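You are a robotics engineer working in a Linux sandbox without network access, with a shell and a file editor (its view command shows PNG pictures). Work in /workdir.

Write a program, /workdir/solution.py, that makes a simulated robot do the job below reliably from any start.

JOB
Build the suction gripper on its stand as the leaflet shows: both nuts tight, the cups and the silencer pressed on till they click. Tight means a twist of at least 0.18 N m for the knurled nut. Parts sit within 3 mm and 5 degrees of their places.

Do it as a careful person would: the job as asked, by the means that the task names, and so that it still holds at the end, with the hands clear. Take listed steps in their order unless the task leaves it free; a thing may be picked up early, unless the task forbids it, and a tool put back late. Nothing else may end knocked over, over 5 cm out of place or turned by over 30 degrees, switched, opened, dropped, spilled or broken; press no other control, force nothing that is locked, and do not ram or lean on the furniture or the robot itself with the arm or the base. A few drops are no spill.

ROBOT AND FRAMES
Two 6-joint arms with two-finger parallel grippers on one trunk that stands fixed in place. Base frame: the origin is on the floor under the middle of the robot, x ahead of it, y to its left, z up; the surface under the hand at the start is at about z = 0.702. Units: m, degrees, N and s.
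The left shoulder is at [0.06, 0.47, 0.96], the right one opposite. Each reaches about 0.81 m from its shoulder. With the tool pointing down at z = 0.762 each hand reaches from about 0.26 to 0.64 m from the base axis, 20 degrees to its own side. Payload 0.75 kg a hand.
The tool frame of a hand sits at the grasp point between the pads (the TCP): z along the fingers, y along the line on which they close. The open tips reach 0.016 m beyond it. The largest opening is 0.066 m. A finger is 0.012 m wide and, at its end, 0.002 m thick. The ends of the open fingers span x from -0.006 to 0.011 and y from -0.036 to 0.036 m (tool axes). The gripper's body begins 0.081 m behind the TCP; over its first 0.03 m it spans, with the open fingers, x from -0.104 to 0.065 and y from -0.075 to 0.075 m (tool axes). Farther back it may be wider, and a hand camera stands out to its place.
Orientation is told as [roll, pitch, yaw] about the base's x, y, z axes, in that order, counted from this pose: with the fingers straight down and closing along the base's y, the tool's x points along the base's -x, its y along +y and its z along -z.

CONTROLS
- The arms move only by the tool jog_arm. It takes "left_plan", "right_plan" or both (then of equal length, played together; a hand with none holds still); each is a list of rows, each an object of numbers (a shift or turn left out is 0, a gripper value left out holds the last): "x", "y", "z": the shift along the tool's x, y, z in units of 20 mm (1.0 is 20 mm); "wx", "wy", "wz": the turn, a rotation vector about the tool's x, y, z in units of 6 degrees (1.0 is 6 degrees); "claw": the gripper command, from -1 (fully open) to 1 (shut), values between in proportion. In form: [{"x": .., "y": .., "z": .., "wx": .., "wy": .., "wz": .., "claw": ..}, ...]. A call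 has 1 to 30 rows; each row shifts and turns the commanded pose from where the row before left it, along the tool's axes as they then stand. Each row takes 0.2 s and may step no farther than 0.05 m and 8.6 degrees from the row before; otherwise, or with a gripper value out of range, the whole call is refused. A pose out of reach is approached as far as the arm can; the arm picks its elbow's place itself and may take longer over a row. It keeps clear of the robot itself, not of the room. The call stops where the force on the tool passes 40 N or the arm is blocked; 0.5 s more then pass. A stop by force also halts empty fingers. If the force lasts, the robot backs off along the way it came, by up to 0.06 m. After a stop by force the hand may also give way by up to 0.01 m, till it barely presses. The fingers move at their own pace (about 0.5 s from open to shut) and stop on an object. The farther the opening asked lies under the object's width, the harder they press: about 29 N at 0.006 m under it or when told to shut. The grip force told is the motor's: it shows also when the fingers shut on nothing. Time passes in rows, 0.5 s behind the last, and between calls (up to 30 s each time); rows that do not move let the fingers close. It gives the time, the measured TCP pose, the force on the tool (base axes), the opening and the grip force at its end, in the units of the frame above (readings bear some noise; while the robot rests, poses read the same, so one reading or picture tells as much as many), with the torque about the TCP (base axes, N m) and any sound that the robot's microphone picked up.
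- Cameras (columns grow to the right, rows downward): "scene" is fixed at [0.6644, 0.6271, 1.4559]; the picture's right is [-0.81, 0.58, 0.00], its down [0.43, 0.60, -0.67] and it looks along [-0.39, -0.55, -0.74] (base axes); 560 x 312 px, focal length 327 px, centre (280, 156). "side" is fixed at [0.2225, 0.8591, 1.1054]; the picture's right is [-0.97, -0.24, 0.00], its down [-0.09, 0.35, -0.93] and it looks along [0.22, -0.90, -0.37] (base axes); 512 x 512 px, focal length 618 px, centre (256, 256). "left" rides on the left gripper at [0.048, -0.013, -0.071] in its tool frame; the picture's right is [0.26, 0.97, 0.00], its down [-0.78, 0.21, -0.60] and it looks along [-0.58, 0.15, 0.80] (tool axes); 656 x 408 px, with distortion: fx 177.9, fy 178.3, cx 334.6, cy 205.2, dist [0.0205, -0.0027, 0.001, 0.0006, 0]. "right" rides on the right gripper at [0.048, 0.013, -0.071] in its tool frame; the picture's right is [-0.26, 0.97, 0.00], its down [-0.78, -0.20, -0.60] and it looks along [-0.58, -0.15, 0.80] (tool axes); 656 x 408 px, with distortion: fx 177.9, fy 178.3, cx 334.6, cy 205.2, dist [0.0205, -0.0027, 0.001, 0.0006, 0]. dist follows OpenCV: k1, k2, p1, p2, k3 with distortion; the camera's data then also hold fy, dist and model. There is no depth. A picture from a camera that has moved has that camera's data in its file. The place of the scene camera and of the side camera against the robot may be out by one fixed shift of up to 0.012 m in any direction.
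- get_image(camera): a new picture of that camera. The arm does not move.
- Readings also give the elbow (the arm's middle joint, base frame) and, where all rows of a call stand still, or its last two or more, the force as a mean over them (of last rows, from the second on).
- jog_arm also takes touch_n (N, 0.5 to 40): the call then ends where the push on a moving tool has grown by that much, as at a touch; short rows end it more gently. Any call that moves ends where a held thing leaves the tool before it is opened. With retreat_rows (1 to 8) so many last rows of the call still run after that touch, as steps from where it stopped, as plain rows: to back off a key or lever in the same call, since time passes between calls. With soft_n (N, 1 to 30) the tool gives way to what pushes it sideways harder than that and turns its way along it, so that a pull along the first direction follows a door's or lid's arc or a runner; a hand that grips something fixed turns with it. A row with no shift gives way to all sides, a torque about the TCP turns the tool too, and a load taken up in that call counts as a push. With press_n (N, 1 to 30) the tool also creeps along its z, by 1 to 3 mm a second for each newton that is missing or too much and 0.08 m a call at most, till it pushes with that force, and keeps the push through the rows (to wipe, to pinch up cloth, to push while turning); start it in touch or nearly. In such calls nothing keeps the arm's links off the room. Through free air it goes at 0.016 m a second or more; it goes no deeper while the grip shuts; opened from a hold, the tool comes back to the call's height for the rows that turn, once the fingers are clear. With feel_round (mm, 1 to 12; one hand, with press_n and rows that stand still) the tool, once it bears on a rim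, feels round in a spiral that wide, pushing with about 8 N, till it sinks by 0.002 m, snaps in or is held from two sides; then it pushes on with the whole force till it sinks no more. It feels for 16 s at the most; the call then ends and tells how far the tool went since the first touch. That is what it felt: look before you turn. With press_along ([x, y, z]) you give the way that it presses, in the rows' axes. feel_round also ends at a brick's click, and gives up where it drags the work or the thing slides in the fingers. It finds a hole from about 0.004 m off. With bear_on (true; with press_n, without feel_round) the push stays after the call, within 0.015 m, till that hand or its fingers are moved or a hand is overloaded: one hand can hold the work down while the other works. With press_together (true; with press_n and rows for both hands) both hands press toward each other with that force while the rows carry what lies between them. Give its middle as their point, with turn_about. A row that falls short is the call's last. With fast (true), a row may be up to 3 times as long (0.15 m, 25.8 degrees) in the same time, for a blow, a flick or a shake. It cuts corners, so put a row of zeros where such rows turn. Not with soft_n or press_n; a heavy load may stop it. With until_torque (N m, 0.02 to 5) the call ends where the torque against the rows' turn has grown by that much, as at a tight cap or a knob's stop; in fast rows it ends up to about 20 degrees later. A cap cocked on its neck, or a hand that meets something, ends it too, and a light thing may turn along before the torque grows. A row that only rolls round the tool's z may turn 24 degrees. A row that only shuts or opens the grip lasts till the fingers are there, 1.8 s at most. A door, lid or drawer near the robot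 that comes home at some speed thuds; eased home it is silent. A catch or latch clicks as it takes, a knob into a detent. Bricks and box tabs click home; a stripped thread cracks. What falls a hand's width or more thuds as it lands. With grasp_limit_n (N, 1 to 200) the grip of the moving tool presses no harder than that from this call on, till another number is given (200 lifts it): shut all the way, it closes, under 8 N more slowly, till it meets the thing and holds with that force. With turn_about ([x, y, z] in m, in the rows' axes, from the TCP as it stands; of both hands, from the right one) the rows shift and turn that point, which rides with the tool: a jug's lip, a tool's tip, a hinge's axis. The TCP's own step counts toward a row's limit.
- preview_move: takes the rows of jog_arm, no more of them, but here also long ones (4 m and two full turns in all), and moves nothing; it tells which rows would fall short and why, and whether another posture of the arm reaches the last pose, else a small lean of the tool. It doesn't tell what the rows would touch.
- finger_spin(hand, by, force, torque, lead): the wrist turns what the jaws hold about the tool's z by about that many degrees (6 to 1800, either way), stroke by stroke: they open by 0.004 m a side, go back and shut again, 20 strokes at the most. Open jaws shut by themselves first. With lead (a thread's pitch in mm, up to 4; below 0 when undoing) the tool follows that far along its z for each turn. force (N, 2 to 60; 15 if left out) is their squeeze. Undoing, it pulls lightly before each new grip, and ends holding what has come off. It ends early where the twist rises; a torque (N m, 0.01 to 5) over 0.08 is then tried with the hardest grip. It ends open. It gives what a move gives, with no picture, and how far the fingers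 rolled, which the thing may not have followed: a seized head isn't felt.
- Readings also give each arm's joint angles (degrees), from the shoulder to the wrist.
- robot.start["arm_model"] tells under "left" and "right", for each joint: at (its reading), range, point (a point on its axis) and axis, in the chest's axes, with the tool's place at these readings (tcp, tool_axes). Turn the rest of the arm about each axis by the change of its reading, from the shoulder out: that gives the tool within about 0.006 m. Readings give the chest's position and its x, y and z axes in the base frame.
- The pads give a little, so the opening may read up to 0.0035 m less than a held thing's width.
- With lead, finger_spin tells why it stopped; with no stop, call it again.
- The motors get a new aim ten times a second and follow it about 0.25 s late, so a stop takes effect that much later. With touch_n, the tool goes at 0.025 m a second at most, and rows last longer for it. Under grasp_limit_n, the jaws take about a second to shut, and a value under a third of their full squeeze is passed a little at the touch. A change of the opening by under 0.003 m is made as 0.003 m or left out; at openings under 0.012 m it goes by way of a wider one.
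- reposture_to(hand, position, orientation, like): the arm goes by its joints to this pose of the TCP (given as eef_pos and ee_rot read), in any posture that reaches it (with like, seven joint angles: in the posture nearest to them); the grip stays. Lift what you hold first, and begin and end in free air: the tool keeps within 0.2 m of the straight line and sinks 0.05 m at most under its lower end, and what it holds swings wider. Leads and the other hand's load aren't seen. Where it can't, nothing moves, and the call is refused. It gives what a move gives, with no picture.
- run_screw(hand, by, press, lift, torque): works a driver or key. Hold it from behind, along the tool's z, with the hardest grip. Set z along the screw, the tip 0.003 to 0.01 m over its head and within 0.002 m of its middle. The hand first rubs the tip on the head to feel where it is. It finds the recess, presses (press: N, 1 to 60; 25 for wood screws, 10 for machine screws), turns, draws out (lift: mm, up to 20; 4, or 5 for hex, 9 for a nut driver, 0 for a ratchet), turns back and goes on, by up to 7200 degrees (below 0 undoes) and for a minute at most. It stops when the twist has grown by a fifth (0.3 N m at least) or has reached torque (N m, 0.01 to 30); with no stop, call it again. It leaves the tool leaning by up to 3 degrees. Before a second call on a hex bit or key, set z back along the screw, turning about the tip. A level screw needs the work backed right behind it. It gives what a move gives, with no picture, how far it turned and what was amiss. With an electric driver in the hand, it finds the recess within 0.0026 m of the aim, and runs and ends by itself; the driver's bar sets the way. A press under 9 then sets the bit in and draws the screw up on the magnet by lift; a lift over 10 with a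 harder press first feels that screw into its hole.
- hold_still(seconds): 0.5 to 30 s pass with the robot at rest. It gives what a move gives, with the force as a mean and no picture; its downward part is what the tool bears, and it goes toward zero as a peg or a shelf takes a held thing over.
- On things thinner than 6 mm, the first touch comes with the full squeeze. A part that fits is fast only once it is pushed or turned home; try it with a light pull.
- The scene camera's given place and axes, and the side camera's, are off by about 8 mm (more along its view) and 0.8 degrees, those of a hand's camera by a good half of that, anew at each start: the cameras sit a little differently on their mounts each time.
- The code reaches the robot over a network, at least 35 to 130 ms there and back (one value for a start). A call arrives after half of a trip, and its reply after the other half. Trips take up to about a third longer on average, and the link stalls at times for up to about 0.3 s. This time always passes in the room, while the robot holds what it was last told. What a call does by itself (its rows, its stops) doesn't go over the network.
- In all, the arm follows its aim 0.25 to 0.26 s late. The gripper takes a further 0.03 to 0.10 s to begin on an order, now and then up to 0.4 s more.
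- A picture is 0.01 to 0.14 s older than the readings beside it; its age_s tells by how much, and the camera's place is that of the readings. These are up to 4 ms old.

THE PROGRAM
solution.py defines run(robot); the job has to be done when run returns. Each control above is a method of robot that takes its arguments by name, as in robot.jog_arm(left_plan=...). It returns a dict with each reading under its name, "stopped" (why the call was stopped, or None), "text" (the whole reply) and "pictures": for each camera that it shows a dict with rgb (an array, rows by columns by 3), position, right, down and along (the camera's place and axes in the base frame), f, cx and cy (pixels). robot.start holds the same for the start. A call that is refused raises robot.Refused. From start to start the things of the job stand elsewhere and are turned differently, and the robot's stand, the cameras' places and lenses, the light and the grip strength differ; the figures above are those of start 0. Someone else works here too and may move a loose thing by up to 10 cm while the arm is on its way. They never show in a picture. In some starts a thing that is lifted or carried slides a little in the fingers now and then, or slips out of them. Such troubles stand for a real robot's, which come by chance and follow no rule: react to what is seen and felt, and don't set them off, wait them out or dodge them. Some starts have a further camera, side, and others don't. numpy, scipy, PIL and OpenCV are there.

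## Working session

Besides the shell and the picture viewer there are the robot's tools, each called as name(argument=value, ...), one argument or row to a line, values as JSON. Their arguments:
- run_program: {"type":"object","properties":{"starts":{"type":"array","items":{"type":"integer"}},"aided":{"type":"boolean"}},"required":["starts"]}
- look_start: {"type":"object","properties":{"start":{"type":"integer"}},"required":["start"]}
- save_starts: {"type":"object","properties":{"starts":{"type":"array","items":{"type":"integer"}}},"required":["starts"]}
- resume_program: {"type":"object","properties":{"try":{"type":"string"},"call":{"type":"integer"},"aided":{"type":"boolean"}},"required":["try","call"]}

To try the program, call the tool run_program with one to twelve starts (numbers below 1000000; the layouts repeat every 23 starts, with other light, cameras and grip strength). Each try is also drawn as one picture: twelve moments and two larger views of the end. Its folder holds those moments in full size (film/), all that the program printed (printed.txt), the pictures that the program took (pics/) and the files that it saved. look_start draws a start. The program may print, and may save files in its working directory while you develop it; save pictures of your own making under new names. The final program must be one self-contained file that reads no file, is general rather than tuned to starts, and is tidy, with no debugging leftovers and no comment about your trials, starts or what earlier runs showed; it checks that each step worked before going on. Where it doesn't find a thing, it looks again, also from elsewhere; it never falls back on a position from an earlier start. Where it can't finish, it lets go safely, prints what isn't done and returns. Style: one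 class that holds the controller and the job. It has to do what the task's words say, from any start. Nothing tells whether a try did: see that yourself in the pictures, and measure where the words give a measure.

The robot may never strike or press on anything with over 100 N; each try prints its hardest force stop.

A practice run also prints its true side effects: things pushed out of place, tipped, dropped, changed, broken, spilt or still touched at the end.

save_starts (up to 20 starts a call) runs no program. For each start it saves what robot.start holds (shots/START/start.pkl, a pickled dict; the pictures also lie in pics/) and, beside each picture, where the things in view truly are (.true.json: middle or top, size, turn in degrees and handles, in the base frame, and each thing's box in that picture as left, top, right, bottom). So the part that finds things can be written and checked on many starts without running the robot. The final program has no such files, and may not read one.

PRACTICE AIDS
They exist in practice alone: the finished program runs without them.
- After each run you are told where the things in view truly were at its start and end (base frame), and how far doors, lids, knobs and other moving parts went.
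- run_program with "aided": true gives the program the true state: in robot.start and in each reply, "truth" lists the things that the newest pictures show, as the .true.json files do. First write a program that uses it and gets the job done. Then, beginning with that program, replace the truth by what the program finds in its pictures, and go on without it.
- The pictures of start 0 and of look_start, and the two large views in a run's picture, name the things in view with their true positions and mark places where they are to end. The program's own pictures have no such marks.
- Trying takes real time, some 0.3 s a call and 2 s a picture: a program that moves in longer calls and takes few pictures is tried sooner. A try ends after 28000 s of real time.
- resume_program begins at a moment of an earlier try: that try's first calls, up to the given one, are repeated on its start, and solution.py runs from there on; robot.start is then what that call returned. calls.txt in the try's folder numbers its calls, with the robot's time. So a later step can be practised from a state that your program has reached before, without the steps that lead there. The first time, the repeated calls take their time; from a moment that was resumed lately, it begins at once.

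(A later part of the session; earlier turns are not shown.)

```bash
cd /workdir && cat src/a_geom.py src/b_shapes.py src/c_models.py
```

```text
"""Build the suction gripper on its stand, as the leaflet shows."""
from contextlib import suppress
from itertools import product
from types import SimpleNamespace as Record

import cv2
import numpy as np

cv2.setNumThreads(1)
MM = 0.001
DEG = np.pi / 180
TABLE = 0.702
UP = np.array([0.0, 0.0, 1.0])


# ---------------------------------------------------------------- rigid motions

def unit(v):
    return v / np.maximum(np.linalg.norm(v, axis=-1, keepdims=True), 1e-12)


def norm(v):
    return np.linalg.norm(v, axis=-1)


def wrap(angle):
    return (angle + np.pi) % (2 * np.pi) - np.pi


def spin(axis, angle):
    """Rotation(s) about coordinate axis 0, 1 or 2."""
    angle = np.asarray(angle, float)
    i, j = (axis + 1) % 3, (axis + 2) % 3
    R = np.zeros(angle.shape + (3, 3))
    R[..., axis, axis] = 1
    R[..., i, i] = R[..., j, j] = np.cos(angle)
    R[..., j, i] = np.sin(angle)
    R[..., i, j] = -R[..., j, i]
    return R


def rotation(vector):
    return cv2.Rodrigues(np.array(vector, float))[0]


def rotvec(R):
    w = np.array([R[2, 1] - R[1, 2], R[0, 2] - R[2, 0], R[1, 0] - R[0, 1]]) / 2
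    if np.trace(R) > 2.99:
        return w * (1 + w @ w / 6)
    return cv2.Rodrigues(np.array(R))[0].ravel()


def frame(R=None, p=(0, 0, 0)):
    R, p = np.eye(3) if R is None else R, np.asarray(p, float)
    T = np.zeros(np.broadcast_shapes(R.shape[:-2], p.shape[:-1]) + (4, 4))
    T[..., :3, :3], T[..., :3, 3], T[..., 3, 3] = R, p, 1
    return T


def inverse(T):
    R = np.swapaxes(T[..., :3, :3], -1, -2)
    return frame(R, -(R @ T[..., :3, 3:])[..., 0])


def apply(T, points):
    return np.asarray(points, float) @ np.swapaxes(T[..., :3, :3], -1, -2) + (
        T[..., None, :3, 3] if T.ndim > 2 else T[:3, 3])


def shifted(T, offset):
    return frame(T[..., :3, :3], T[..., :3, 3] + offset)


def twist(step, centre):
    """The motion that shifts by step[:3] and turns by step[3:] about a point."""
    R = rotation(step[3:])
    return frame(R, centre + step[:3] - R @ centre)


def difference(A, B):
    """The shift and turn, in outer axes, that lead from pose B to pose A."""
    return np.r_[A[:3, 3] - B[:3, 3], rotvec(A[:3, :3] @ B[:3, :3].T)]


def spread(shift, turn):
    """A pose covariance from deviations in mm and degrees."""
    return np.diag(np.r_[np.ones(3) * shift * MM, np.ones(3) * turn * DEG] ** 2)


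def flat(across, height, yaw):
    """The same for a thing that lies level."""
    return spread(np.r_[np.ones(2) * across, height], np.array([0.1, 0.1, yaw]))


# ---------------------------------------------------------------- shapes (mm)

# How an outline shows: the weights of red, green and blue, whether the inside is higher (1),
# lower (-1) or either (0), and the least step that counts, with white at 1.
PAINTS = {
    'blue': ((-1, 0, 1), 1, 0.035), 'brass': ((0.6, 0, -1), 1, 0.035), 'green': ((-1.2, 1, -0.15), 1, 0.03),
    'red': ((1, -1.2, 0), 1, 0.037), 'dark': ((0, 0.3, 0.7), -1, 0.03), 'hole': ((0.3, 0.4, 0.3), -1, 0.025),
    'throat': ((0.3, 0.4, 0.3), -1, 0.02), 'metal': ((0.3, 0.4, 0.3), 0, 0.02),
    'crease': ((0.3, 0.4, 0.3), 0, 0.015), 'none': ((0, 0, 0), 0, 1.0)}
PAINT = {name: i for i, name in enumerate(PAINTS)}
CHANNEL, POLARITY, CONTRAST = (np.array(column, np.float32) for column in zip(*PAINTS.values()))


def block(corners, paint, creases=False, step=5.0):
    """A six-faced solid; corner 4i + 2j + k is the low (0) or high (1) one along x, y and z."""
    V = np.array(corners, float) * MM
    planes, rims = {}, []
    for bit in (4, 2, 1):
        for high in (0, bit):
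            a, b, c, d = V[[i for i in range(8) if i & bit == high]]
            middle = (a + b + c + d) / 4
            n = unit(np.cross(d - a, c - b))
            n = n * np.sign(n @ (middle - V.mean(0)))
            planes[bit, high] = np.r_[n, n @ middle]
    for bit in (4, 2, 1):
        for i in (i for i in range(8) if not i & bit):
            edge = V[i | bit] - V[i]
            count = max(1, int(norm(edge) / (step * MM)))
            sides = [planes[other, i & other][:3] for other in (4, 2, 1) if other != bit]
            rims += [np.r_[V[i] + edge * (k + 0.5) / count, unit(edge), *sides, PAINT[paint], creases]
                     for k in range(count)]
    return Record(planes=np.array(list(planes.values())), corners=V, rims=rims, paint=PAINT[paint])


def box(x, y, z, paint, creases=False, step=5.0):
    return block([(a, b, c) for a in x for b in y for c in z], paint, creases, step)


def lathe(profile, paint, x=0.0, y=0.0, creases=(), step=1.2):
    """A solid of revolution about z from (height, radius) pairs; creases lists rims that show."""
    P = np.array([(profile[0][0], 0), *profile, (profile[-1][0], 0)], float) * MM
    along = unit(np.diff(P, axis=0))
    centre, rims, flanks = np.array([x, y, 0.0]) * MM, [], []
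    for i in range(1, len(P) - 1):
        (dz0, dr0), (dz1, dr1), (z, r) = along[i - 1], along[i], P[i]
        if dr0 * dz1 - dz0 * dr1 > 0.1:
            count = int(np.clip(2 * np.pi * r / (step * MM), 12, 48))
            for angle in np.arange(count) * 2 * np.pi / count:
                out = np.array([np.cos(angle), np.sin(angle), 0])
                rims.append(np.r_[centre + out * r + UP * z, np.cross(UP, out), out * dz0 - UP * dr0,
                                  out * dz1 - UP * dr1, PAINT[paint], i - 1 in creases])
        if dz1 > 0.1:
            count = int(round(norm(P[i + 1] - P[i]) / (step * MM)))
            flanks += [np.r_[P[i] + (P[i + 1] - P[i]) * (k + 0.5) / count, dz1, dr1, centre[:2], PAINT[paint]]
                       for k in range(count)]
    cones = [np.r_[a[0], b[0], a[1], b[1], centre[:2], PAINT[paint]]
             for a, b in zip(P, P[1:]) if b[0] > a[0]]
    return Record(cones=cones, rims=rims, flanks=flanks)


def hole(x, y, z, diameter, facing=1, paint='hole'):
    """A dark opening in a face that looks up (1) or down (-1); a throat lies in a hollow under the face."""
    count = int(np.clip(diameter * 1.6, 10, 20))
    turn = np.arange(count) * 2 * np.pi / count
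    outs = np.stack([np.cos(turn), np.sin(turn), 0 * turn], 1)
    return Record(holes=[np.r_[(np.array([x, y, z]) + out * diameter / 2) * MM, np.cross(UP, out), out, PAINT[paint], facing]
                         for out in outs])


def shape(*pieces):
    """Joins pieces into the arrays that outlines, sight lines and clearances are worked out from."""
    def gather(name, width):
        return np.array([row for piece in pieces for row in getattr(piece, name, [])]).reshape(-1, width)
    blocks = [piece for piece in pieces if hasattr(piece, 'planes')]
    s = Record(rims=gather('rims', 14), flanks=gather('flanks', 7), holes=gather('holes', 11),
               cones=gather('cones', 7), blocks=blocks)
    s.points = np.vstack([s.rims[:, :3], *[b.corners for b in blocks]])
    s.centre = (s.points.min(0) + s.points.max(0)) / 2
    s.radius = norm(s.points - s.centre).max() + 2 * MM
    return s


def outline(s, eye):
    """The edge samples of a shape that face an eye: places, tangents, outward ways and paints."""
    r = s.rims
    sight = unit(eye - r[:, :3])
    first, second = (sight * r[:, 6:9]).sum(1), (sight * r[:, 9:12]).sum(1)
    most, least, creased = np.maximum(first, second), np.minimum(first, second), r[:, 13] > 0
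    top = np.where(first > second, r[:, 8], r[:, 11]) > 0.9
    edge = (least < -0.02) & (most > np.where(creased & ~top, 0.3, 0))
    crease = creased & (least > 0.02)
    back = np.where((first < second)[:, None], r[:, 6:9], r[:, 9:12])
    out = np.cross(r[:, 3:6], sight)
    out *= np.sign((out * (back + r[:, 6:9] + r[:, 9:12])).sum(1))[:, None]
    parts = [np.c_[r[:, :6], out, np.where(crease, PAINT['crease'], r[:, 12])][edge | crease]]
    h = s.holes
    parts.append(h[unit(eye - h[:, :3])[:, 2] * h[:, 10] > np.where(h[:, 9] == PAINT['throat'], 0.62, 0.25), :10])
    if len(s.flanks):
        z, radius, dz, dr, x, y, paint = s.flanks.T
        cosine = (dz * radius + dr * (eye[2] - z)) / (dz * np.maximum(np.hypot(eye[0] - x, eye[1] - y), 1e-6))
        for side in (1, -1):
            angle = np.arctan2(eye[1] - y, eye[0] - x) + side * np.arccos(np.clip(cosine, -1, 1))
            c, n = np.cos(angle), np.sin(angle)
            parts.append(np.c_[x + radius * c, y + radius * n, z, dr * c, dr * n, dz,
                               dz * c, dz * n, -dr, paint][np.abs(cosine) < 0.97])
    return np.vstack(parts)


def crossings(s, eye, ways, reach):
    """For each solid of a shape: its paint, and whether each sight line meets it within its reach."""
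    paints, hits = [], []
    for b in s.blocks:
        slope = ways @ b.planes[:, :3].T
        t = (b.planes[:, 3] - b.planes[:, :3] @ eye) / np.where(np.abs(slope) < 1e-9, 1e-9, slope)
        enter = np.where(slope < 0, t, 0).max(1)
        paints.append([b.paint])
        hits.append((enter < np.minimum(np.where(slope < 0, 9.0, t).min(1), reach))[:, None])
    if len(s.cones):
        z0, z1, r0, r1, x, y, paint = s.cones.T
        dx, dy, dz = ways.T[:, :, None]
        dz = np.where(np.abs(dz) < 1e-9, 1e-9, dz)
        ta, tb = (z0 - eye[2]) / dz, (z1 - eye[2]) / dz
        near, far = np.maximum(np.minimum(ta, tb), 0), np.minimum(np.maximum(ta, tb), reach[:, None])
        k = (r1 - r0) / (z1 - z0)
        ex, ey, er = eye[0] - x, eye[1] - y, r0 + k * (eye[2] - z0)
        a, b, c = dx * dx + dy * dy - (k * dz) ** 2, ex * dx + ey * dy - er * k * dz, ex * ex + ey * ey - er * er
        middle = np.clip(-b / np.where(np.abs(a) < 1e-12, 1e-12, a), near, far)
        least = np.minimum.reduce([(a * t + 2 * b) * t + c for t in (near, far, middle)])
        paints.append(paint)
        hits.append((near < far) & (least < 0))
    return np.concatenate(paints), np.hstack(hits)


STEM_SEATS = [(x, y) for y in (17, -17) for x in (-50, 0, 50)]
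STUDS = (-90, 90)
PORT = 128
CUPS = {'green': (-50, 12, 'green'), 'red': (0, 15, 'red'), 'orange': (50, 10.5, 'brass')}
CUP_GRIP = 6.0
LYING_TILTS = {'stem': 95.5, 'silencer': 91, 'green': 87, 'red': 87, 'orange': 87, 'nut': 90, 'spacer': 90}
MOST_TRIES, MOST_SECONDS = 18, 7000
PITCH, THREAD = 1 * MM, 6.2 * MM
SEATED, TIGHT, SHORT_STROKE = 0.14, 0.2, 30 * DEG
MOST_STROKES, MOST_SPIN = 60, 7.5 * 360 * DEG
SKEWS, JERK = (0, 25 * DEG, -25 * DEG), 45 * DEG
RINGS = ('nut', 'spacer')
PLATES = ('manifold', 'keeper')
FIXTURES = ('stand', 'leaflet', 'rack', 'board', 'feet')
HUES = {'red': 1, 'orange': 24.5, 'stem': 38, 'silencer': 51.5, 'green': 131}

# The leaflet's steps: a kind of part, its place on the manifold (the manifold's own is on the stand),
# and how far above that place it first meets its mate.
STEPS = [('manifold', (0, 0, 30), 16.5),
         *[('stem', (x, y, 4), 18) for x, y in STEM_SEATS],
         *[('spacer', (x, 0, 22), 31.5) for x in STUDS],
         ('keeper', (0, 0, 36), 31.3),
         *[('nut', (x, 0, 44), 9.5) for x in STUDS],
         *[(kind, (x, y, 67.3), 10.3) for y in (17, -17) for kind, (x, _, _) in CUPS.items()],
         ('silencer', (PORT, 0, 8), 14)]


def cup(lip, paint):
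    profile = [(0, 7.8), (10.6, 8), (14.6, lip - 1), (18.6, lip - 3.8), (22.2, lip - 1), (26.5, lip - 3.8), (32, lip)]
    return shape(lathe(profile, paint, creases=(6,)), hole(0, 0, 0, 8.3, -1), hole(0, 0, 27, 5.6, 1, 'throat'))


def make_shapes():
    stem = [(0, 4.9), (1.5, 6), (18, 6), (18, 9), (32, 9), (32, 6), (63.3, 6), (63.3, 4), (72, 4), (74, 2.7)]
    return {
        **{kind: cup(lip, paint) for kind, (_, lip, paint) in CUPS.items()},
        'stem': shape(lathe(stem, 'brass', creases=(4,), step=1.5), hole(0, 0, 74, 3.5)),
        'spacer': shape(lathe([(0, 9), (14, 9)], 'dark'), hole(0, 0, 14, 6.6), hole(0, 0, 0, 6.6, -1)),
        'nut': shape(lathe([(0, 11.7), (1, 12.8), (13, 12.8), (14, 11.7)], 'metal', creases=(0, 3), step=2),
                     *[hole(0, 0, 14, 6.2), hole(0, 0, 0, 6.2, -1)] * 3),
        'silencer': shape(lathe([(0, 3.9), (1.5, 4.9), (14, 4.9), (14, 8.4), (18, 8.4)], 'dark'),
                          lathe([(18, 8.1), (45.5, 8.1), (47, 7.5)], 'brass')),
        'manifold': shape(box((-104.8, 144.8), (-27.8, 27.8), (0.5, 22), 'blue', True),
                          *[lathe([(22, 3), (53.5, 3)], 'none', x) for x in STUDS],
                          *[hole(x, y, 22, 12.15) for x, y in STEM_SEATS],
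                          hole(25, 0, 22, 10), hole(-25, 0, 22, 8.15), hole(PORT, 0, 22, 9.8)),
        'keeper': shape(box((-105, 105), (-28, 28), (0, 8), 'metal', True),
                        *[hole(x, y, 8, 13) for x, y in STEM_SEATS], *[hole(x, 0, 8, 7) for x in STUDS]),
        'stand': shape(box((-110, 150), (-50, 50), (0, 10), 'dark', True),
                       *[box((x - 12, x + 12), (-22, 22), (10, 30), 'metal', True, 4) for x in (-90, 125)],
                       *[box((x - 10, x + 10), (-12, 12), (0, 4), 'dark', step=4) for x in (-120, 160)],
                       lathe([(10, 45), (20, 45), (20, 41.5), (30, 41.5)], 'metal', creases=(1, 3), step=4),
                       lathe([(30, 5), (46, 5)], 'metal', 25, creases=(1,)),
                       lathe([(30, 4), (46, 4)], 'metal', -25, creases=(1,))),
        'leaflet': shape(block([(x, y + 0.49 * up, 0.87 * up) for x in (-210, 210) for y in (0, 3) for up in (4, 301)],
                               'metal', step=8)),
        'feet': shape(*[box((x - 7, x + 7), (-29, 29), (0, 14), 'dark') for x in (-69, 69)]),
        'rack': shape(box((-122, 122), (-44, 44), (0, 24), 'metal', True)),
        'board': shape(box((-122, 122), (-44, 44), (0, 16), 'metal', True),
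                       *[lathe([(16, 3), (22, 3)], 'none', x, y) for x in range(-100, 101, 50) for y in (-24, 24)]),
        'robot': shape(box((0, 190), (-700, 700), (600, 860), 'none', step=200),
                       box((0, 161), (-700, 700), (600, 930), 'none', step=200)),
    }


SHAPES = make_shapes()


def finger(side):
    """One finger with its knuckle, in tool axes, with the edge of its tip on the plane y = 0."""
    corners = [(-25.3, 6.7, -50), (-1.2, 0, 16), (-23.3, 30.9, -50), (-1.2, 1.9, 16),
               (21.7, 6.7, -50), (8.6, 0, 16), (21.7, 30.9, -50), (8.6, 1.9, 16)]
    return shape(block(np.array(corners) * [1, side, 1], 'dark', step=1.5),
                 box((-27, 33), (3 * side, 34 * side), (-85, -48), 'none'))


FINGERS = {side: finger(side) for side in (1, -1)}


def fingers(opening):
    return [(FINGERS[side], frame(None, (0, side * opening / 2, 0))) for side in (1, -1)]
```

```bash
cd /workdir && cat src/d_vision.py src/e_arm.py src/e_zroom.py
```

```text
# ---------------------------------------------------------------- pictures

def make_view(picture, pose):
    """A picture with its white balance, its lens and its camera's pose."""
    sample = picture['rgb'][::4, ::4].reshape(-1, 3).astype(np.float32)
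    grey = sample[np.ptp(sample, axis=1) < 0.25 * sample.max(1)]
    level = grey.sum(1)
    white = np.median(grey[level >= np.percentile(level, 75)], axis=0)
    lens = np.array([[picture['f'], 0, picture['cx']], [0, picture.get('fy', picture['f']), picture['cy']], [0, 0, 1]])
    return Record(rgb=picture['rgb'], gain=white.mean() / white / max(white.mean(), 110), lens=lens, T=pose,
                  bend=np.array(picture.get('dist', np.zeros(5)), float), blinds=[])


def camera_pose(picture):
    U, _, V = np.linalg.svd(np.array([picture['right'], picture['down'], picture['along']]).T)
    return frame(U @ V, picture['position'])


def project(view, points):
    """Pixels of points; those behind or far beside the camera land outside the picture."""
    c = (points - view.T[:3, 3]) @ view.T[:3, :3]
    xy = c[..., :2] / np.maximum(c[..., 2:], 1e-4)
    x, y = np.moveaxis(xy * np.minimum(1, 2.6 / np.maximum(norm(xy), 1e-9))[..., None], -1, 0)
    k1, k2, p1, p2 = view.bend[:4]
    r = x * x + y * y
    gain = 1 + r * (k1 + r * k2)
    u = x * gain + 2 * p1 * x * y + p2 * (r + 2 * x * x)
    v = y * gain + 2 * p2 * x * y + p1 * (r + 2 * y * y)
    return np.stack([view.lens[0, 0] * u + view.lens[0, 2], view.lens[1, 1] * v + view.lens[1, 2]], -1)


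def sight_lines(view, pixels):
    flat = cv2.undistortPoints(np.array(pixels, float).reshape(-1, 1, 2), view.lens, view.bend).reshape(-1, 2)
    return unit(np.c_[flat, np.ones(len(flat))] @ view.T[:3, :3].T)


def in_picture(view, pixels, margin=3):
    height, width = view.rgb.shape[:2]
    return ((pixels > margin) & (pixels < (width - 1 - margin, height - 1 - margin))).all(-1)


def softened(view):
    return cv2.GaussianBlur(view.rgb.astype(np.float32) * view.gain, (0, 0), 0.8).astype(np.float32)


def sample(image, pixels):
    pixels = pixels.astype(np.float32)
    return cv2.remap(image, pixels[..., 0], pixels[..., 1], cv2.INTER_CUBIC, borderMode=cv2.BORDER_REPLICATE)


def hidden(view, points, bodies, paints=None):
    """Which points lie behind a body, or in line with a solid of their own paint."""
    eye = view.T[:3, 3]
    ways, reach = unit(points - eye), norm(points - eye)
    result = np.zeros(len(points), bool)
    for s, T in bodies:
        centre = apply(T, s.centre) - eye
        near = np.flatnonzero(~result & (centre @ centre - (ways @ centre) ** 2 < s.radius ** 2))
        if len(near):
            back = np.linalg.inv(T[:3, :3].T)
            local = (eye - T[:3, 3]) @ back, ways[near] @ back
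            result[near] = crossings(s, *local, reach[near] - 1.5 * MM)[1].any(1)
            if paints is not None:
                solid, hits = crossings(s, *local, reach[near] + 1)
                result[near] |= (hits & (solid == paints[near, None])).any(1)
    return result


def visible_edges(view, bodies, others):
    """The edge samples of (shape, pose) bodies that a picture should show."""
    eye = view.T[:3, 3]
    rows = []
    for s, T in bodies:
        e = outline(s, np.linalg.solve(T[:3, :3], eye - T[:3, 3]))
        R = T[:3, :3].T
        rows.append(np.c_[apply(T, e[:, :3]), e[:, 3:6] @ R, e[:, 6:9] @ R, e[:, 9]])
    e = np.vstack(rows)
    e = e[in_picture(view, project(view, e[:, :3])) & (e[:, 9] != PAINT['none'])]
    points, pixels, paints = e[:, :3], project(view, e[:, :3]), e[:, 9].astype(int)
    along = unit(project(view, points + 1e-4 * e[:, 3:6]) - pixels)
    normals = along[:, ::-1] * [1, -1]
    slopes = np.stack([((project(view, points + 1e-5 * axis) - pixels) * normals).sum(1) / 1e-5
                       for axis in np.eye(3)], 1)
    sign = np.sign((slopes * e[:, 6:9]).sum(1))[:, None]
    normals, slopes = normals * sign, slopes * sign
    aside = slopes / np.maximum((slopes ** 2).sum(1), 1.0)[:, None]
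    inner = np.isin(paints, (PAINT['hole'], PAINT['throat'], PAINT['crease']))
    probes = points + ~inner[:, None] * aside + (paints == PAINT['throat'])[:, None] * unit(eye - points) * 8 * MM
    blinds = [(s, view.T @ T) for s, T in view.blinds]
    foreign = others + blinds
    drop = (hidden(view, probes, bodies, np.where(inner, -1, paints))
            | hidden(view, points + 2.5 * aside, foreign, np.where(paints <= PAINT['red'], paints, -1))
            | hidden(view, points - 2.5 * aside, foreign))
    faint = ~drop & (paints <= PAINT['dark'])
    faint[faint] = hidden(view, 2 * (points + 1.5 * aside)[faint] - eye, blinds)
    drop |= faint & np.isin(paints, (PAINT['brass'], PAINT['dark']))
    keep = ~drop & (norm(slopes) > 1)
    return Record(points=points[keep], pixels=pixels[keep], normals=normals[keep], slopes=slopes[keep],
                  paints=paints[keep], faint=faint[keep])


def edge_steps(view, edges, span):
    """How sharply the picture steps, as each edge should, at half pixels across it."""
    offsets = np.arange(-2 * span - 2, 2 * span + 3) / 2
    across = edges.pixels[:, None] + offsets[:, None] * edges.normals[:, None]
    along = edges.normals[:, None, ::-1] * [0.8, -0.8]
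    colours = np.mean([sample(view.rgb, across + k * along) for k in (-1, 0, 1)], axis=0) * view.gain
    values = np.einsum('nkc,nc->nk', colours, CHANNEL[edges.paints])
    steps = (values[:, :-4] + values[:, 1:-3] - values[:, 3:-1] - values[:, 4:]) / 2
    polarity = POLARITY[edges.paints][:, None]
    return np.where(polarity == 0, np.abs(steps), steps * polarity) / CONTRAST[edges.paints][:, None]


def edge_peaks(steps):
    """The offset of every step's peak, and its strength (zero where there is none)."""
    left, middle, right = steps[:, :-2], steps[:, 1:-1], steps[:, 2:]
    peak = (middle >= left) & (middle > right) & (middle > 1)
    fine = 0.5 * (left - right) / np.minimum(left - 2 * middle + right, -1e-6)
    places = (np.arange(middle.shape[1]) - (middle.shape[1] - 1) / 2 + np.where(peak, fine, 0)) / 2
    return places, np.where(peak, middle, 0)


def coarse_step(view, edges, slopes, cov, rng):
    """Searches the whole prior for the motion that lays most edge samples on steps."""
    every = max(1, len(slopes) // 200)
    edges = Record(**{name: value[::every] for name, value in vars(edges).items()})
    slopes = slopes[::every]
    root = np.linalg.cholesky(cov)
    gain = slopes @ root
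    sigma = np.percentile(norm(gain), 80)
    span = int(np.clip(3 * sigma + 2, 4, 45))
    strength = edge_peaks(edge_steps(view, edges, span))[1]
    marks = np.sqrt(np.minimum(strength, 8) / 8).astype(np.float32)
    rows, middle = np.arange(len(marks))[:, None] * marks.shape[1], (marks.shape[1] - 1) / 2
    trials, width = rng.normal(size=(6, 900)) * 1.2, max(sigma / 3, 0.8)
    trials[:, 0] = 0
    while True:
        bell = np.exp(-0.5 * (np.arange(-int(5 * width), int(5 * width) + 1) / (2 * width)) ** 2)
        near = np.minimum(cv2.filter2D(marks, -1, bell[None], borderType=cv2.BORDER_CONSTANT), 1).ravel()
        at = np.clip(np.rint(2 * gain @ trials + middle), 0, 2 * middle).astype(int)
        score = near[rows + at].mean(0) - 0.002 * (trials ** 2).sum(0)
        best = trials[:, np.argsort(-score)[:25]]
        if width < 0.55:
            return root @ best[:, 0]
        scatter = np.linalg.cholesky(np.linalg.inv(np.eye(6) + gain.T @ gain / (len(gain) * 0.25 * width ** 2)))
        trials = np.c_[best, np.repeat(best, 16, axis=1) + scatter @ rng.normal(size=(6, 400))]
        width *= 0.7


def swelling(edges):
    """Blur and sheen widen or narrow outlines and holes a little; this much, in pixels, is left open."""
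    holes = np.isin(edges.paints, (PAINT['hole'], PAINT['throat']))
    return 0.6 * np.c_[~holes & (edges.paints != PAINT['crease']), holes]


def fit(view, bodies, others, centre, cov, coarse=True):
    """Moves bodies together, within a prior about a centre, until their edges lie on the picture's.

    Gives the motion, its covariance, the share of edge samples matched, and their number."""
    total, prior, rng = np.zeros(6), np.eye(8), np.random.default_rng(0)
    prior[:6, :6] = np.linalg.inv(cov)
    result = Record(motion=np.eye(4), step=total, cov=cov, share=0.0, count=0, merit=0.0, edges=None)
    for stage in range(4):
        motion = twist(total, centre)
        edges = visible_edges(view, [(s, motion @ T) for s, T in bodies], others)
        if len(edges.points) < 8:
            return result
        slopes = np.c_[edges.slopes, np.cross(edges.points - centre - total[:3], edges.slopes)]
        if stage == 0 and coarse:
            total = coarse_step(view, edges, slopes, cov, rng)
            continue
        places, strength = edge_peaks(edge_steps(view, edges, 5))
        slopes, step, rows = np.c_[slopes, swelling(edges)], np.zeros(8), np.arange(len(slopes))
        for width in (2.5, 1.7, 1.2, 0.9, 0.8) if stage < 2 else (1.2, 0.9, 0.8):
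            misses = places - (slopes @ step)[:, None]
            pick = np.argmax(np.sqrt(strength) * np.exp(-0.5 * (misses / (1.5 * width)) ** 2), axis=1)
            miss, sure = misses[rows, pick], np.minimum(strength[rows, pick], 3) / 3
            weights = sure * np.maximum(1 - (miss / (2 * width)) ** 2, 0) ** 2 / 0.5 ** 2
            info = slopes.T @ (slopes * weights[:, None]) + prior
            step = step + np.linalg.solve(info, slopes.T @ (weights * miss) - prior @ (np.r_[total, 0, 0] + step))
        total = np.r_[total[:3] + step[:3], rotvec(rotation(step[3:6]) @ rotation(total[3:]))]
        if np.abs(slopes[:, :6] @ step[:6]).max() < 0.6:
            break
    edges.found, edges.miss = (sure > 0) & (np.abs(miss) < 1), miss
    strength = np.minimum(strength, 10)
    merit = np.log((1 + edges.found * strength[rows, pick]) / (1.3 + strength.sum(1) / 5)).sum()
    return Record(motion=twist(total, centre), step=total, cov=np.linalg.inv(info)[:6, :6], swell=step[6:],
                  share=edges.found.sum() / (1e-6 + (edges.found | ~edges.faint).sum()),
                  count=int(edges.found.sum()), merit=merit, edges=edges)


# ---------------------------------------------------------------- the arm

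UPPER_ARM, FOREARM, HAND = np.array([0.05955, 0.0, 0.3]), 0.3, 0.1997
STRAIGHT = np.arctan2(UPPER_ARM[0], UPPER_ARM[2])
FLANGE = spin(1, np.pi / 2)
DOWNWARD = np.diag([-1.0, 1.0, -1.0])
LOWEST, HIGHEST = np.radians([[-150, -60, 20, -120, 12, -171], [150, 69.8, 160, 120, 122, 171]])
DEAD_BAND = np.radians([0.3, 0.7, 0.38, 0, 0, 0])
STIFFNESS = np.array([90.0, 265.0, 227.0, 30.0, 65.0, 10.0])
PLAY = np.diag(np.radians([0.05, 0.08, 0.1, 0.12, 0.12, 0.12]) ** 2)
WIDEST, MOST_FRICTION = 0.066, 18.0


def linkage(shoulder, q):
    """For joint angles: the tool's pose, the joints' axes and a point on each."""
    turret = spin(2, q[..., 0])
    upper = turret @ spin(1, q[..., 1])
    fore = upper @ spin(1, q[..., 2] - np.pi / 2)
    rolled = fore @ spin(0, q[..., 3])
    bent = rolled @ spin(1, q[..., 4])
    elbow = shoulder + upper @ UPPER_ARM
    wrist = elbow + fore[..., 0] * FOREARM
    T = frame(bent @ spin(0, q[..., 5]) @ FLANGE, wrist + bent[..., 0] * HAND)
    axes = [turret[..., 2], turret[..., 1], upper[..., 1], fore[..., 0], rolled[..., 1], bent[..., 0]]
    return Record(T=T, axes=axes, points=[shoulder, shoulder, elbow, wrist, wrist, wrist])


def jacobian(shoulder, q, centre):
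    """The shift of a point on the tool, and the tool's turn, for each joint."""
    links = linkage(shoulder, q)
    return np.r_[np.cross(links.axes, centre - np.array(links.points)).T, np.array(links.axes).T]


def joint_angles(shoulder, T):
    """The joint angles for tool poses; the elbow is straight where they are too far away."""
    wrist = T[..., :3, 3] - T[..., :3, 2] * HAND - shoulder
    turn, out, up = np.arctan2(wrist[..., 1], wrist[..., 0]), norm(wrist[..., :2]), wrist[..., 2]
    length, span = norm(UPPER_ARM), norm(wrist)
    lean = np.arctan2(out, up) - np.arccos(np.clip((length ** 2 + span ** 2 - FOREARM ** 2) / (2 * length * span), -1, 1))
    lift = lean - STRAIGHT
    slope = np.arctan2(length * np.cos(lean) - up, out - length * np.sin(lean))
    M = np.swapaxes(spin(2, turn) @ spin(1, slope), -1, -2) @ T[..., :3, :3] @ FLANGE.T
    return np.stack([turn, lift, slope - lift + np.pi / 2, np.arctan2(M[..., 1, 0], -M[..., 2, 0]),
                     np.arccos(np.clip(M[..., 0, 0], -1, 1)), np.arctan2(M[..., 0, 1], M[..., 0, 2])], -1)


def leeway(q):
    """How far the joints are from the nearest end of their range; for a nearly straight elbow, by the reach left."""
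    reach = 2 * FOREARM * (np.cos((LOWEST[2] - STRAIGHT) / 2) - np.cos((q[..., 2] - STRAIGHT) / 2))
    return np.minimum(np.minimum(q - LOWEST, HIGHEST - q).min(-1), reach / 0.12)


def steps_between(shoulder, first, last, pace, turn=8 * DEG):
    """Joint angles from after a first to a last set, at which the tool moves and turns no more than so far."""
    poses = linkage(shoulder, np.linspace(first, last, 9)).T
    steps = np.array([difference(B, A) for A, B in zip(poses, poses[1:])])
    count = int(8 * max(norm(steps[:, :3]).max() / pace, norm(steps[:, 3:]).max() / turn)) + 1
    return list(np.linspace(first, last, count + 1)[1:])


def pointing(p, heading=0.0, tilt=0.0, roll=0.0):
    """A tool pose: fingers down, tilted toward a heading, and rolled about themselves."""
    return frame(spin(2, heading) @ spin(1, -np.asarray(tilt)) @ DOWNWARD @ spin(2, roll), p)


def lever(R, offset):
    """Carries a small motion from axes R to the outer axes and to a point at an offset."""
    return np.block([[R, np.cross(R.T, offset).T], [np.zeros((3, 3)), R]])


def row_between(A, B):
    step = inverse(A) @ B
    return dict(zip(('x', 'y', 'z', 'wx', 'wy', 'wz'),
                    np.r_[step[:3, 3] / 0.02, rotvec(step[:3, :3]) / (6 * DEG)].tolist()))


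# ---------------------------------------------------------------- room for the hand

def distance(s, points):
    """How far points, in a shape's axes, lie outside it."""
    gaps = [(b.planes[:, :3] @ points.T - b.planes[:, 3:]).max(0) for b in s.blocks]
    if len(s.cones):
        z0, z1, r0, r1, x, y, _ = s.cones.T[:, :, None]
        px, py, pz = points.T
        out = np.hypot(px - x, py - y) - r0 - (r1 - r0) * np.clip((pz - z0) / (z1 - z0), 0, 1)
        over = np.maximum(z0 - pz, pz - z1)
        gaps.append((np.hypot(np.maximum(out, 0), np.maximum(over, 0)) + np.minimum(np.maximum(out, over), 0)).min(0))
    return np.min(gaps, axis=0)


def clearance(poses, points, bodies, enough=0.02, floor=TABLE):
    """For each pose, the least gap between its points (x, y, z, margin) and the table or a body."""
    if len(poses) > 1000:
        return np.concatenate([clearance(some, points, bodies, enough, floor) for some in np.array_split(poses, 2)])
    x, y, z = (poses[:, :3].transpose(1, 0, 2) @ np.c_[points[:, :3], np.ones(len(points))].T).astype(np.float32)
    gaps, reach = np.minimum((z - points[:, 3]).min(1) - floor, enough), enough + points[:, 3].max()
    x, y, z, index = x.ravel(), y.ravel(), z.ravel(), np.arange(x.size)
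    boxes = [(rim.min(0) - reach, rim.max(0) + reach, s, T) for s, T in bodies for rim in [apply(T, s.points)]]
    for k, (low, high, s, T) in enumerate(sorted(boxes, key=lambda box: -box[1][2])):
        if k in (2, 3, 8):
            keep = z < high[2]
            x, y, z, index = x[keep], y[keep], z[keep], index[keep]
        low, high = low.astype(np.float32), high.astype(np.float32)
        near = np.flatnonzero((x > low[0]) & (x < high[0]) & (y > low[1]) & (y < high[1]) & (z < high[2]))
        if len(near):
            pose, point = np.divmod(index[near], len(points))
            places = np.c_[x[near], y[near], z[near]]
            np.minimum.at(gaps, pose, distance(s, (places - T[:3, 3]) @ T[:3, :3]) - points[point, 3])
    return gaps


def skin(x, y, z, counts, margin):
    """Points on the faces of a block whose x and y ranges change from its first z to its second."""
    u, v, w = (a.ravel() for a in np.meshgrid(*[np.linspace(0, 1, n) for n in counts]))
    def between(ends, k):
        low, high = np.outer(1 - w, ends[0]).T + np.outer(w, ends[1]).T
        return low + (high - low) * k
    points = np.c_[between(x, u), between(y, v), z[0] + (z[1] - z[0]) * w, margin[0] + (margin[1] - margin[0]) * w]
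    return points[(u % 1 == 0) | (v % 1 == 0) | (w == 0)] * MM


FINGER_SKIN = np.vstack([skin([(-1.5, 9), (-8, 12)], [(0, 2), (2, 10)], (16, -2), (3, 2, 5), (0, 0.5)),
                         skin([(-10, 13), (-25, 22)], [(2, 12), (7, 31)], (-7, -50), (4, 2, 6), (1, 3)),
                         skin([(-27, 33)] * 2, [(3, 34)] * 2, (-52, -78), (4, 3, 2), (4, 5))])
BODY_SKIN = np.vstack([skin([(-104, 65)] * 2, [(-75, 75)] * 2, (-81, -111), (11, 9, 2), (3, 3)),
                       skin([(40, 72)] * 2, [(-34, 34)] * 2, (-66, -100), (2, 5, 2), (3, 3)),
                       skin([(-60, 60), (-40, 40)], [(-50, 50), (-40, 40)], (-140, -210), (3, 3, 3), (12, 12))])


def hand_points(opening):
    finger_points = FINGER_SKIN + (0, opening / 2, 0, 0)
    return np.vstack([finger_points, finger_points * (1, -1, 1, 1), BODY_SKIN])


def part_points(s, T):
    points = apply(T, s.points[::max(1, len(s.points) // 90)])
    return np.c_[points, np.zeros(len(points))]


def resting(s, R, place):
    """The pose of a shape that is turned by R and lies on the table with its middle over a place."""
    offset = np.r_[(R @ s.centre)[:2], (s.points @ R[2]).min()]
    return frame(R, np.r_[place[:2], TABLE] - offset)


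def raised(s, T, floor):
    """A shape's pose, lifted as far as it has the shape sunk under a height."""
    return shifted(T, UP * max(floor - apply(T, s.points)[:, 2].min(), 0))


def room_over(s):
    """The room that a plate passes through as it is lifted."""
    low, high = s.blocks[0].corners.min(0) / MM, s.blocks[0].corners.max(0) / MM
    return shape(box((low[0], high[0]), (low[1], high[1]), (high[2] - 2, high[2] + 60), 'none', step=99))


ROOM_OVER_STAND = shape(box((-125, 165), (-62, 62), (0, 90), 'none', step=99))
STACK = shape(box((-111, 151), (-34, 34), (25, 60), 'none', step=99), box((-105, 136), (-32, 32), (60, 90), 'none', step=99),
              box((-63, 63), (-33, 33), (90, 130), 'none', step=99))


# ---------------------------------------------------------------- ways to hold the parts

def grasps_across(place, width, tilts, depth=11, cost=0.0, heading=0.0, toll=0.0):
    """Tool poses, in a part's axes, that pinch it at a place so far along the fingers.

    A grasp has a toll for taking the part, and a cost for fitting it, most where the camera sees the part end on."""
    pinch = np.array([3.7, 0, depth]) * MM
    return [Record(T=pointing(np.array(place) * MM, heading * DEG, tilt * DEG) @ frame(None, -pinch), pinch=pinch,
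                   width=width * MM, toll=toll, cost=cost + 3 * np.exp(-((tilt + 28) / 25) ** 2))
            for tilt in tilts]


def grasps_endwise(length):
    """Tool poses that pinch a round part by its ends, to get it out of a tight place."""
    pinch = np.array([3.7, 0, 13]) * MM
    return [Record(T=frame(spin(0, side * np.pi / 2), UP * length * MM / 2) @ frame(None, -pinch), pinch=pinch,
                   width=length * MM, toll=4.0, cost=np.inf) for side in (1, -1)]


def make_grasps():
    steep, around = range(-45, 56, 5), [*range(-180, 180, 10), -135, -55, -45, 45, 55, 135]
    level = [*range(-60, 70, 10), -90, -75, -45, 45, 75, 90]
    grasps = {
        'manifold': [], 'keeper': grasps_across((0, 0, 4), 56, steep, 8) + grasps_across((0, 0, 5), 56, steep[:-2], 14.5, 1),
        'stem': grasps_across((0, 0, 26), 18, around) + grasps_across((0, 0, 48), 12, level, 9, 0.5),
        'spacer': grasps_across((0, 0, 9), 18, level, 12) + grasps_endwise(14),
        'nut': grasps_endwise(14),
        'silencer': grasps_across((0, 0, 30), 16, around, 13) + grasps_endwise(47),
        **{kind: grasps_across((0, 0, 17), 2 * lip, around) + grasps_endwise(32) for kind, (_, lip, _) in CUPS.items()}}
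    for tilt in (*around, -105, -75, 75, 105):
        grasps['nut'] += grasps_across((0, 0, 8 if abs(tilt) <= 90 else 6), 26, [tilt], 12, max(tilt - 20, 0) / 3)
    for heading, side in ((0, 1), (180, -1)):
        grasps['manifold'] += grasps_across((20, 0, 13), 56, steep, 9, 0, heading)
        for offset in (8, 16, 22, 27):
            grasps['manifold'] += grasps_across((20 - offset * side, 0, 14), 56, range(30, 56, 5), 10, 0, heading, (offset / 11) ** 2)
    for offset in (12, 24, 34):
        grasps['keeper'] += grasps_across((-offset, 0, 4), 56, range(10, 51, 5), 8, 0, 0, (offset / 18) ** 2)
        grasps['keeper'] += grasps_across((-offset, 0, 5), 56, range(25, 46, 5), 14.5, 1, 0, (offset / 18) ** 2)
    return grasps


def flip(kind):
    """The half turn that swaps a part's top and bottom."""
    return twist(np.array([0, 0, 0, np.pi, 0, 0]), SHAPES[kind].centre)


def symmetries(kind):
    """The motions that leave a part as it was."""
    count = {'manifold': 1, 'keeper': 2}.get(kind, 24)
    turns = frame(spin(2, np.arange(count) * 2 * np.pi / count))
    return np.concatenate([turns, turns @ flip(kind)]) if kind in ('spacer', 'keeper') else turns


GRASPS = make_grasps()
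TURNING_GRASPS = [Record(**{**vars(grasp), 'cost': abs(tilt) / 10}) for tilt in (*range(-30, 51, 10), 45)
                  for grasp in grasps_across((0, 0, 10), 26, [tilt], 12)]
SYMMETRIES = {kind: symmetries(kind) for kind in GRASPS}
```

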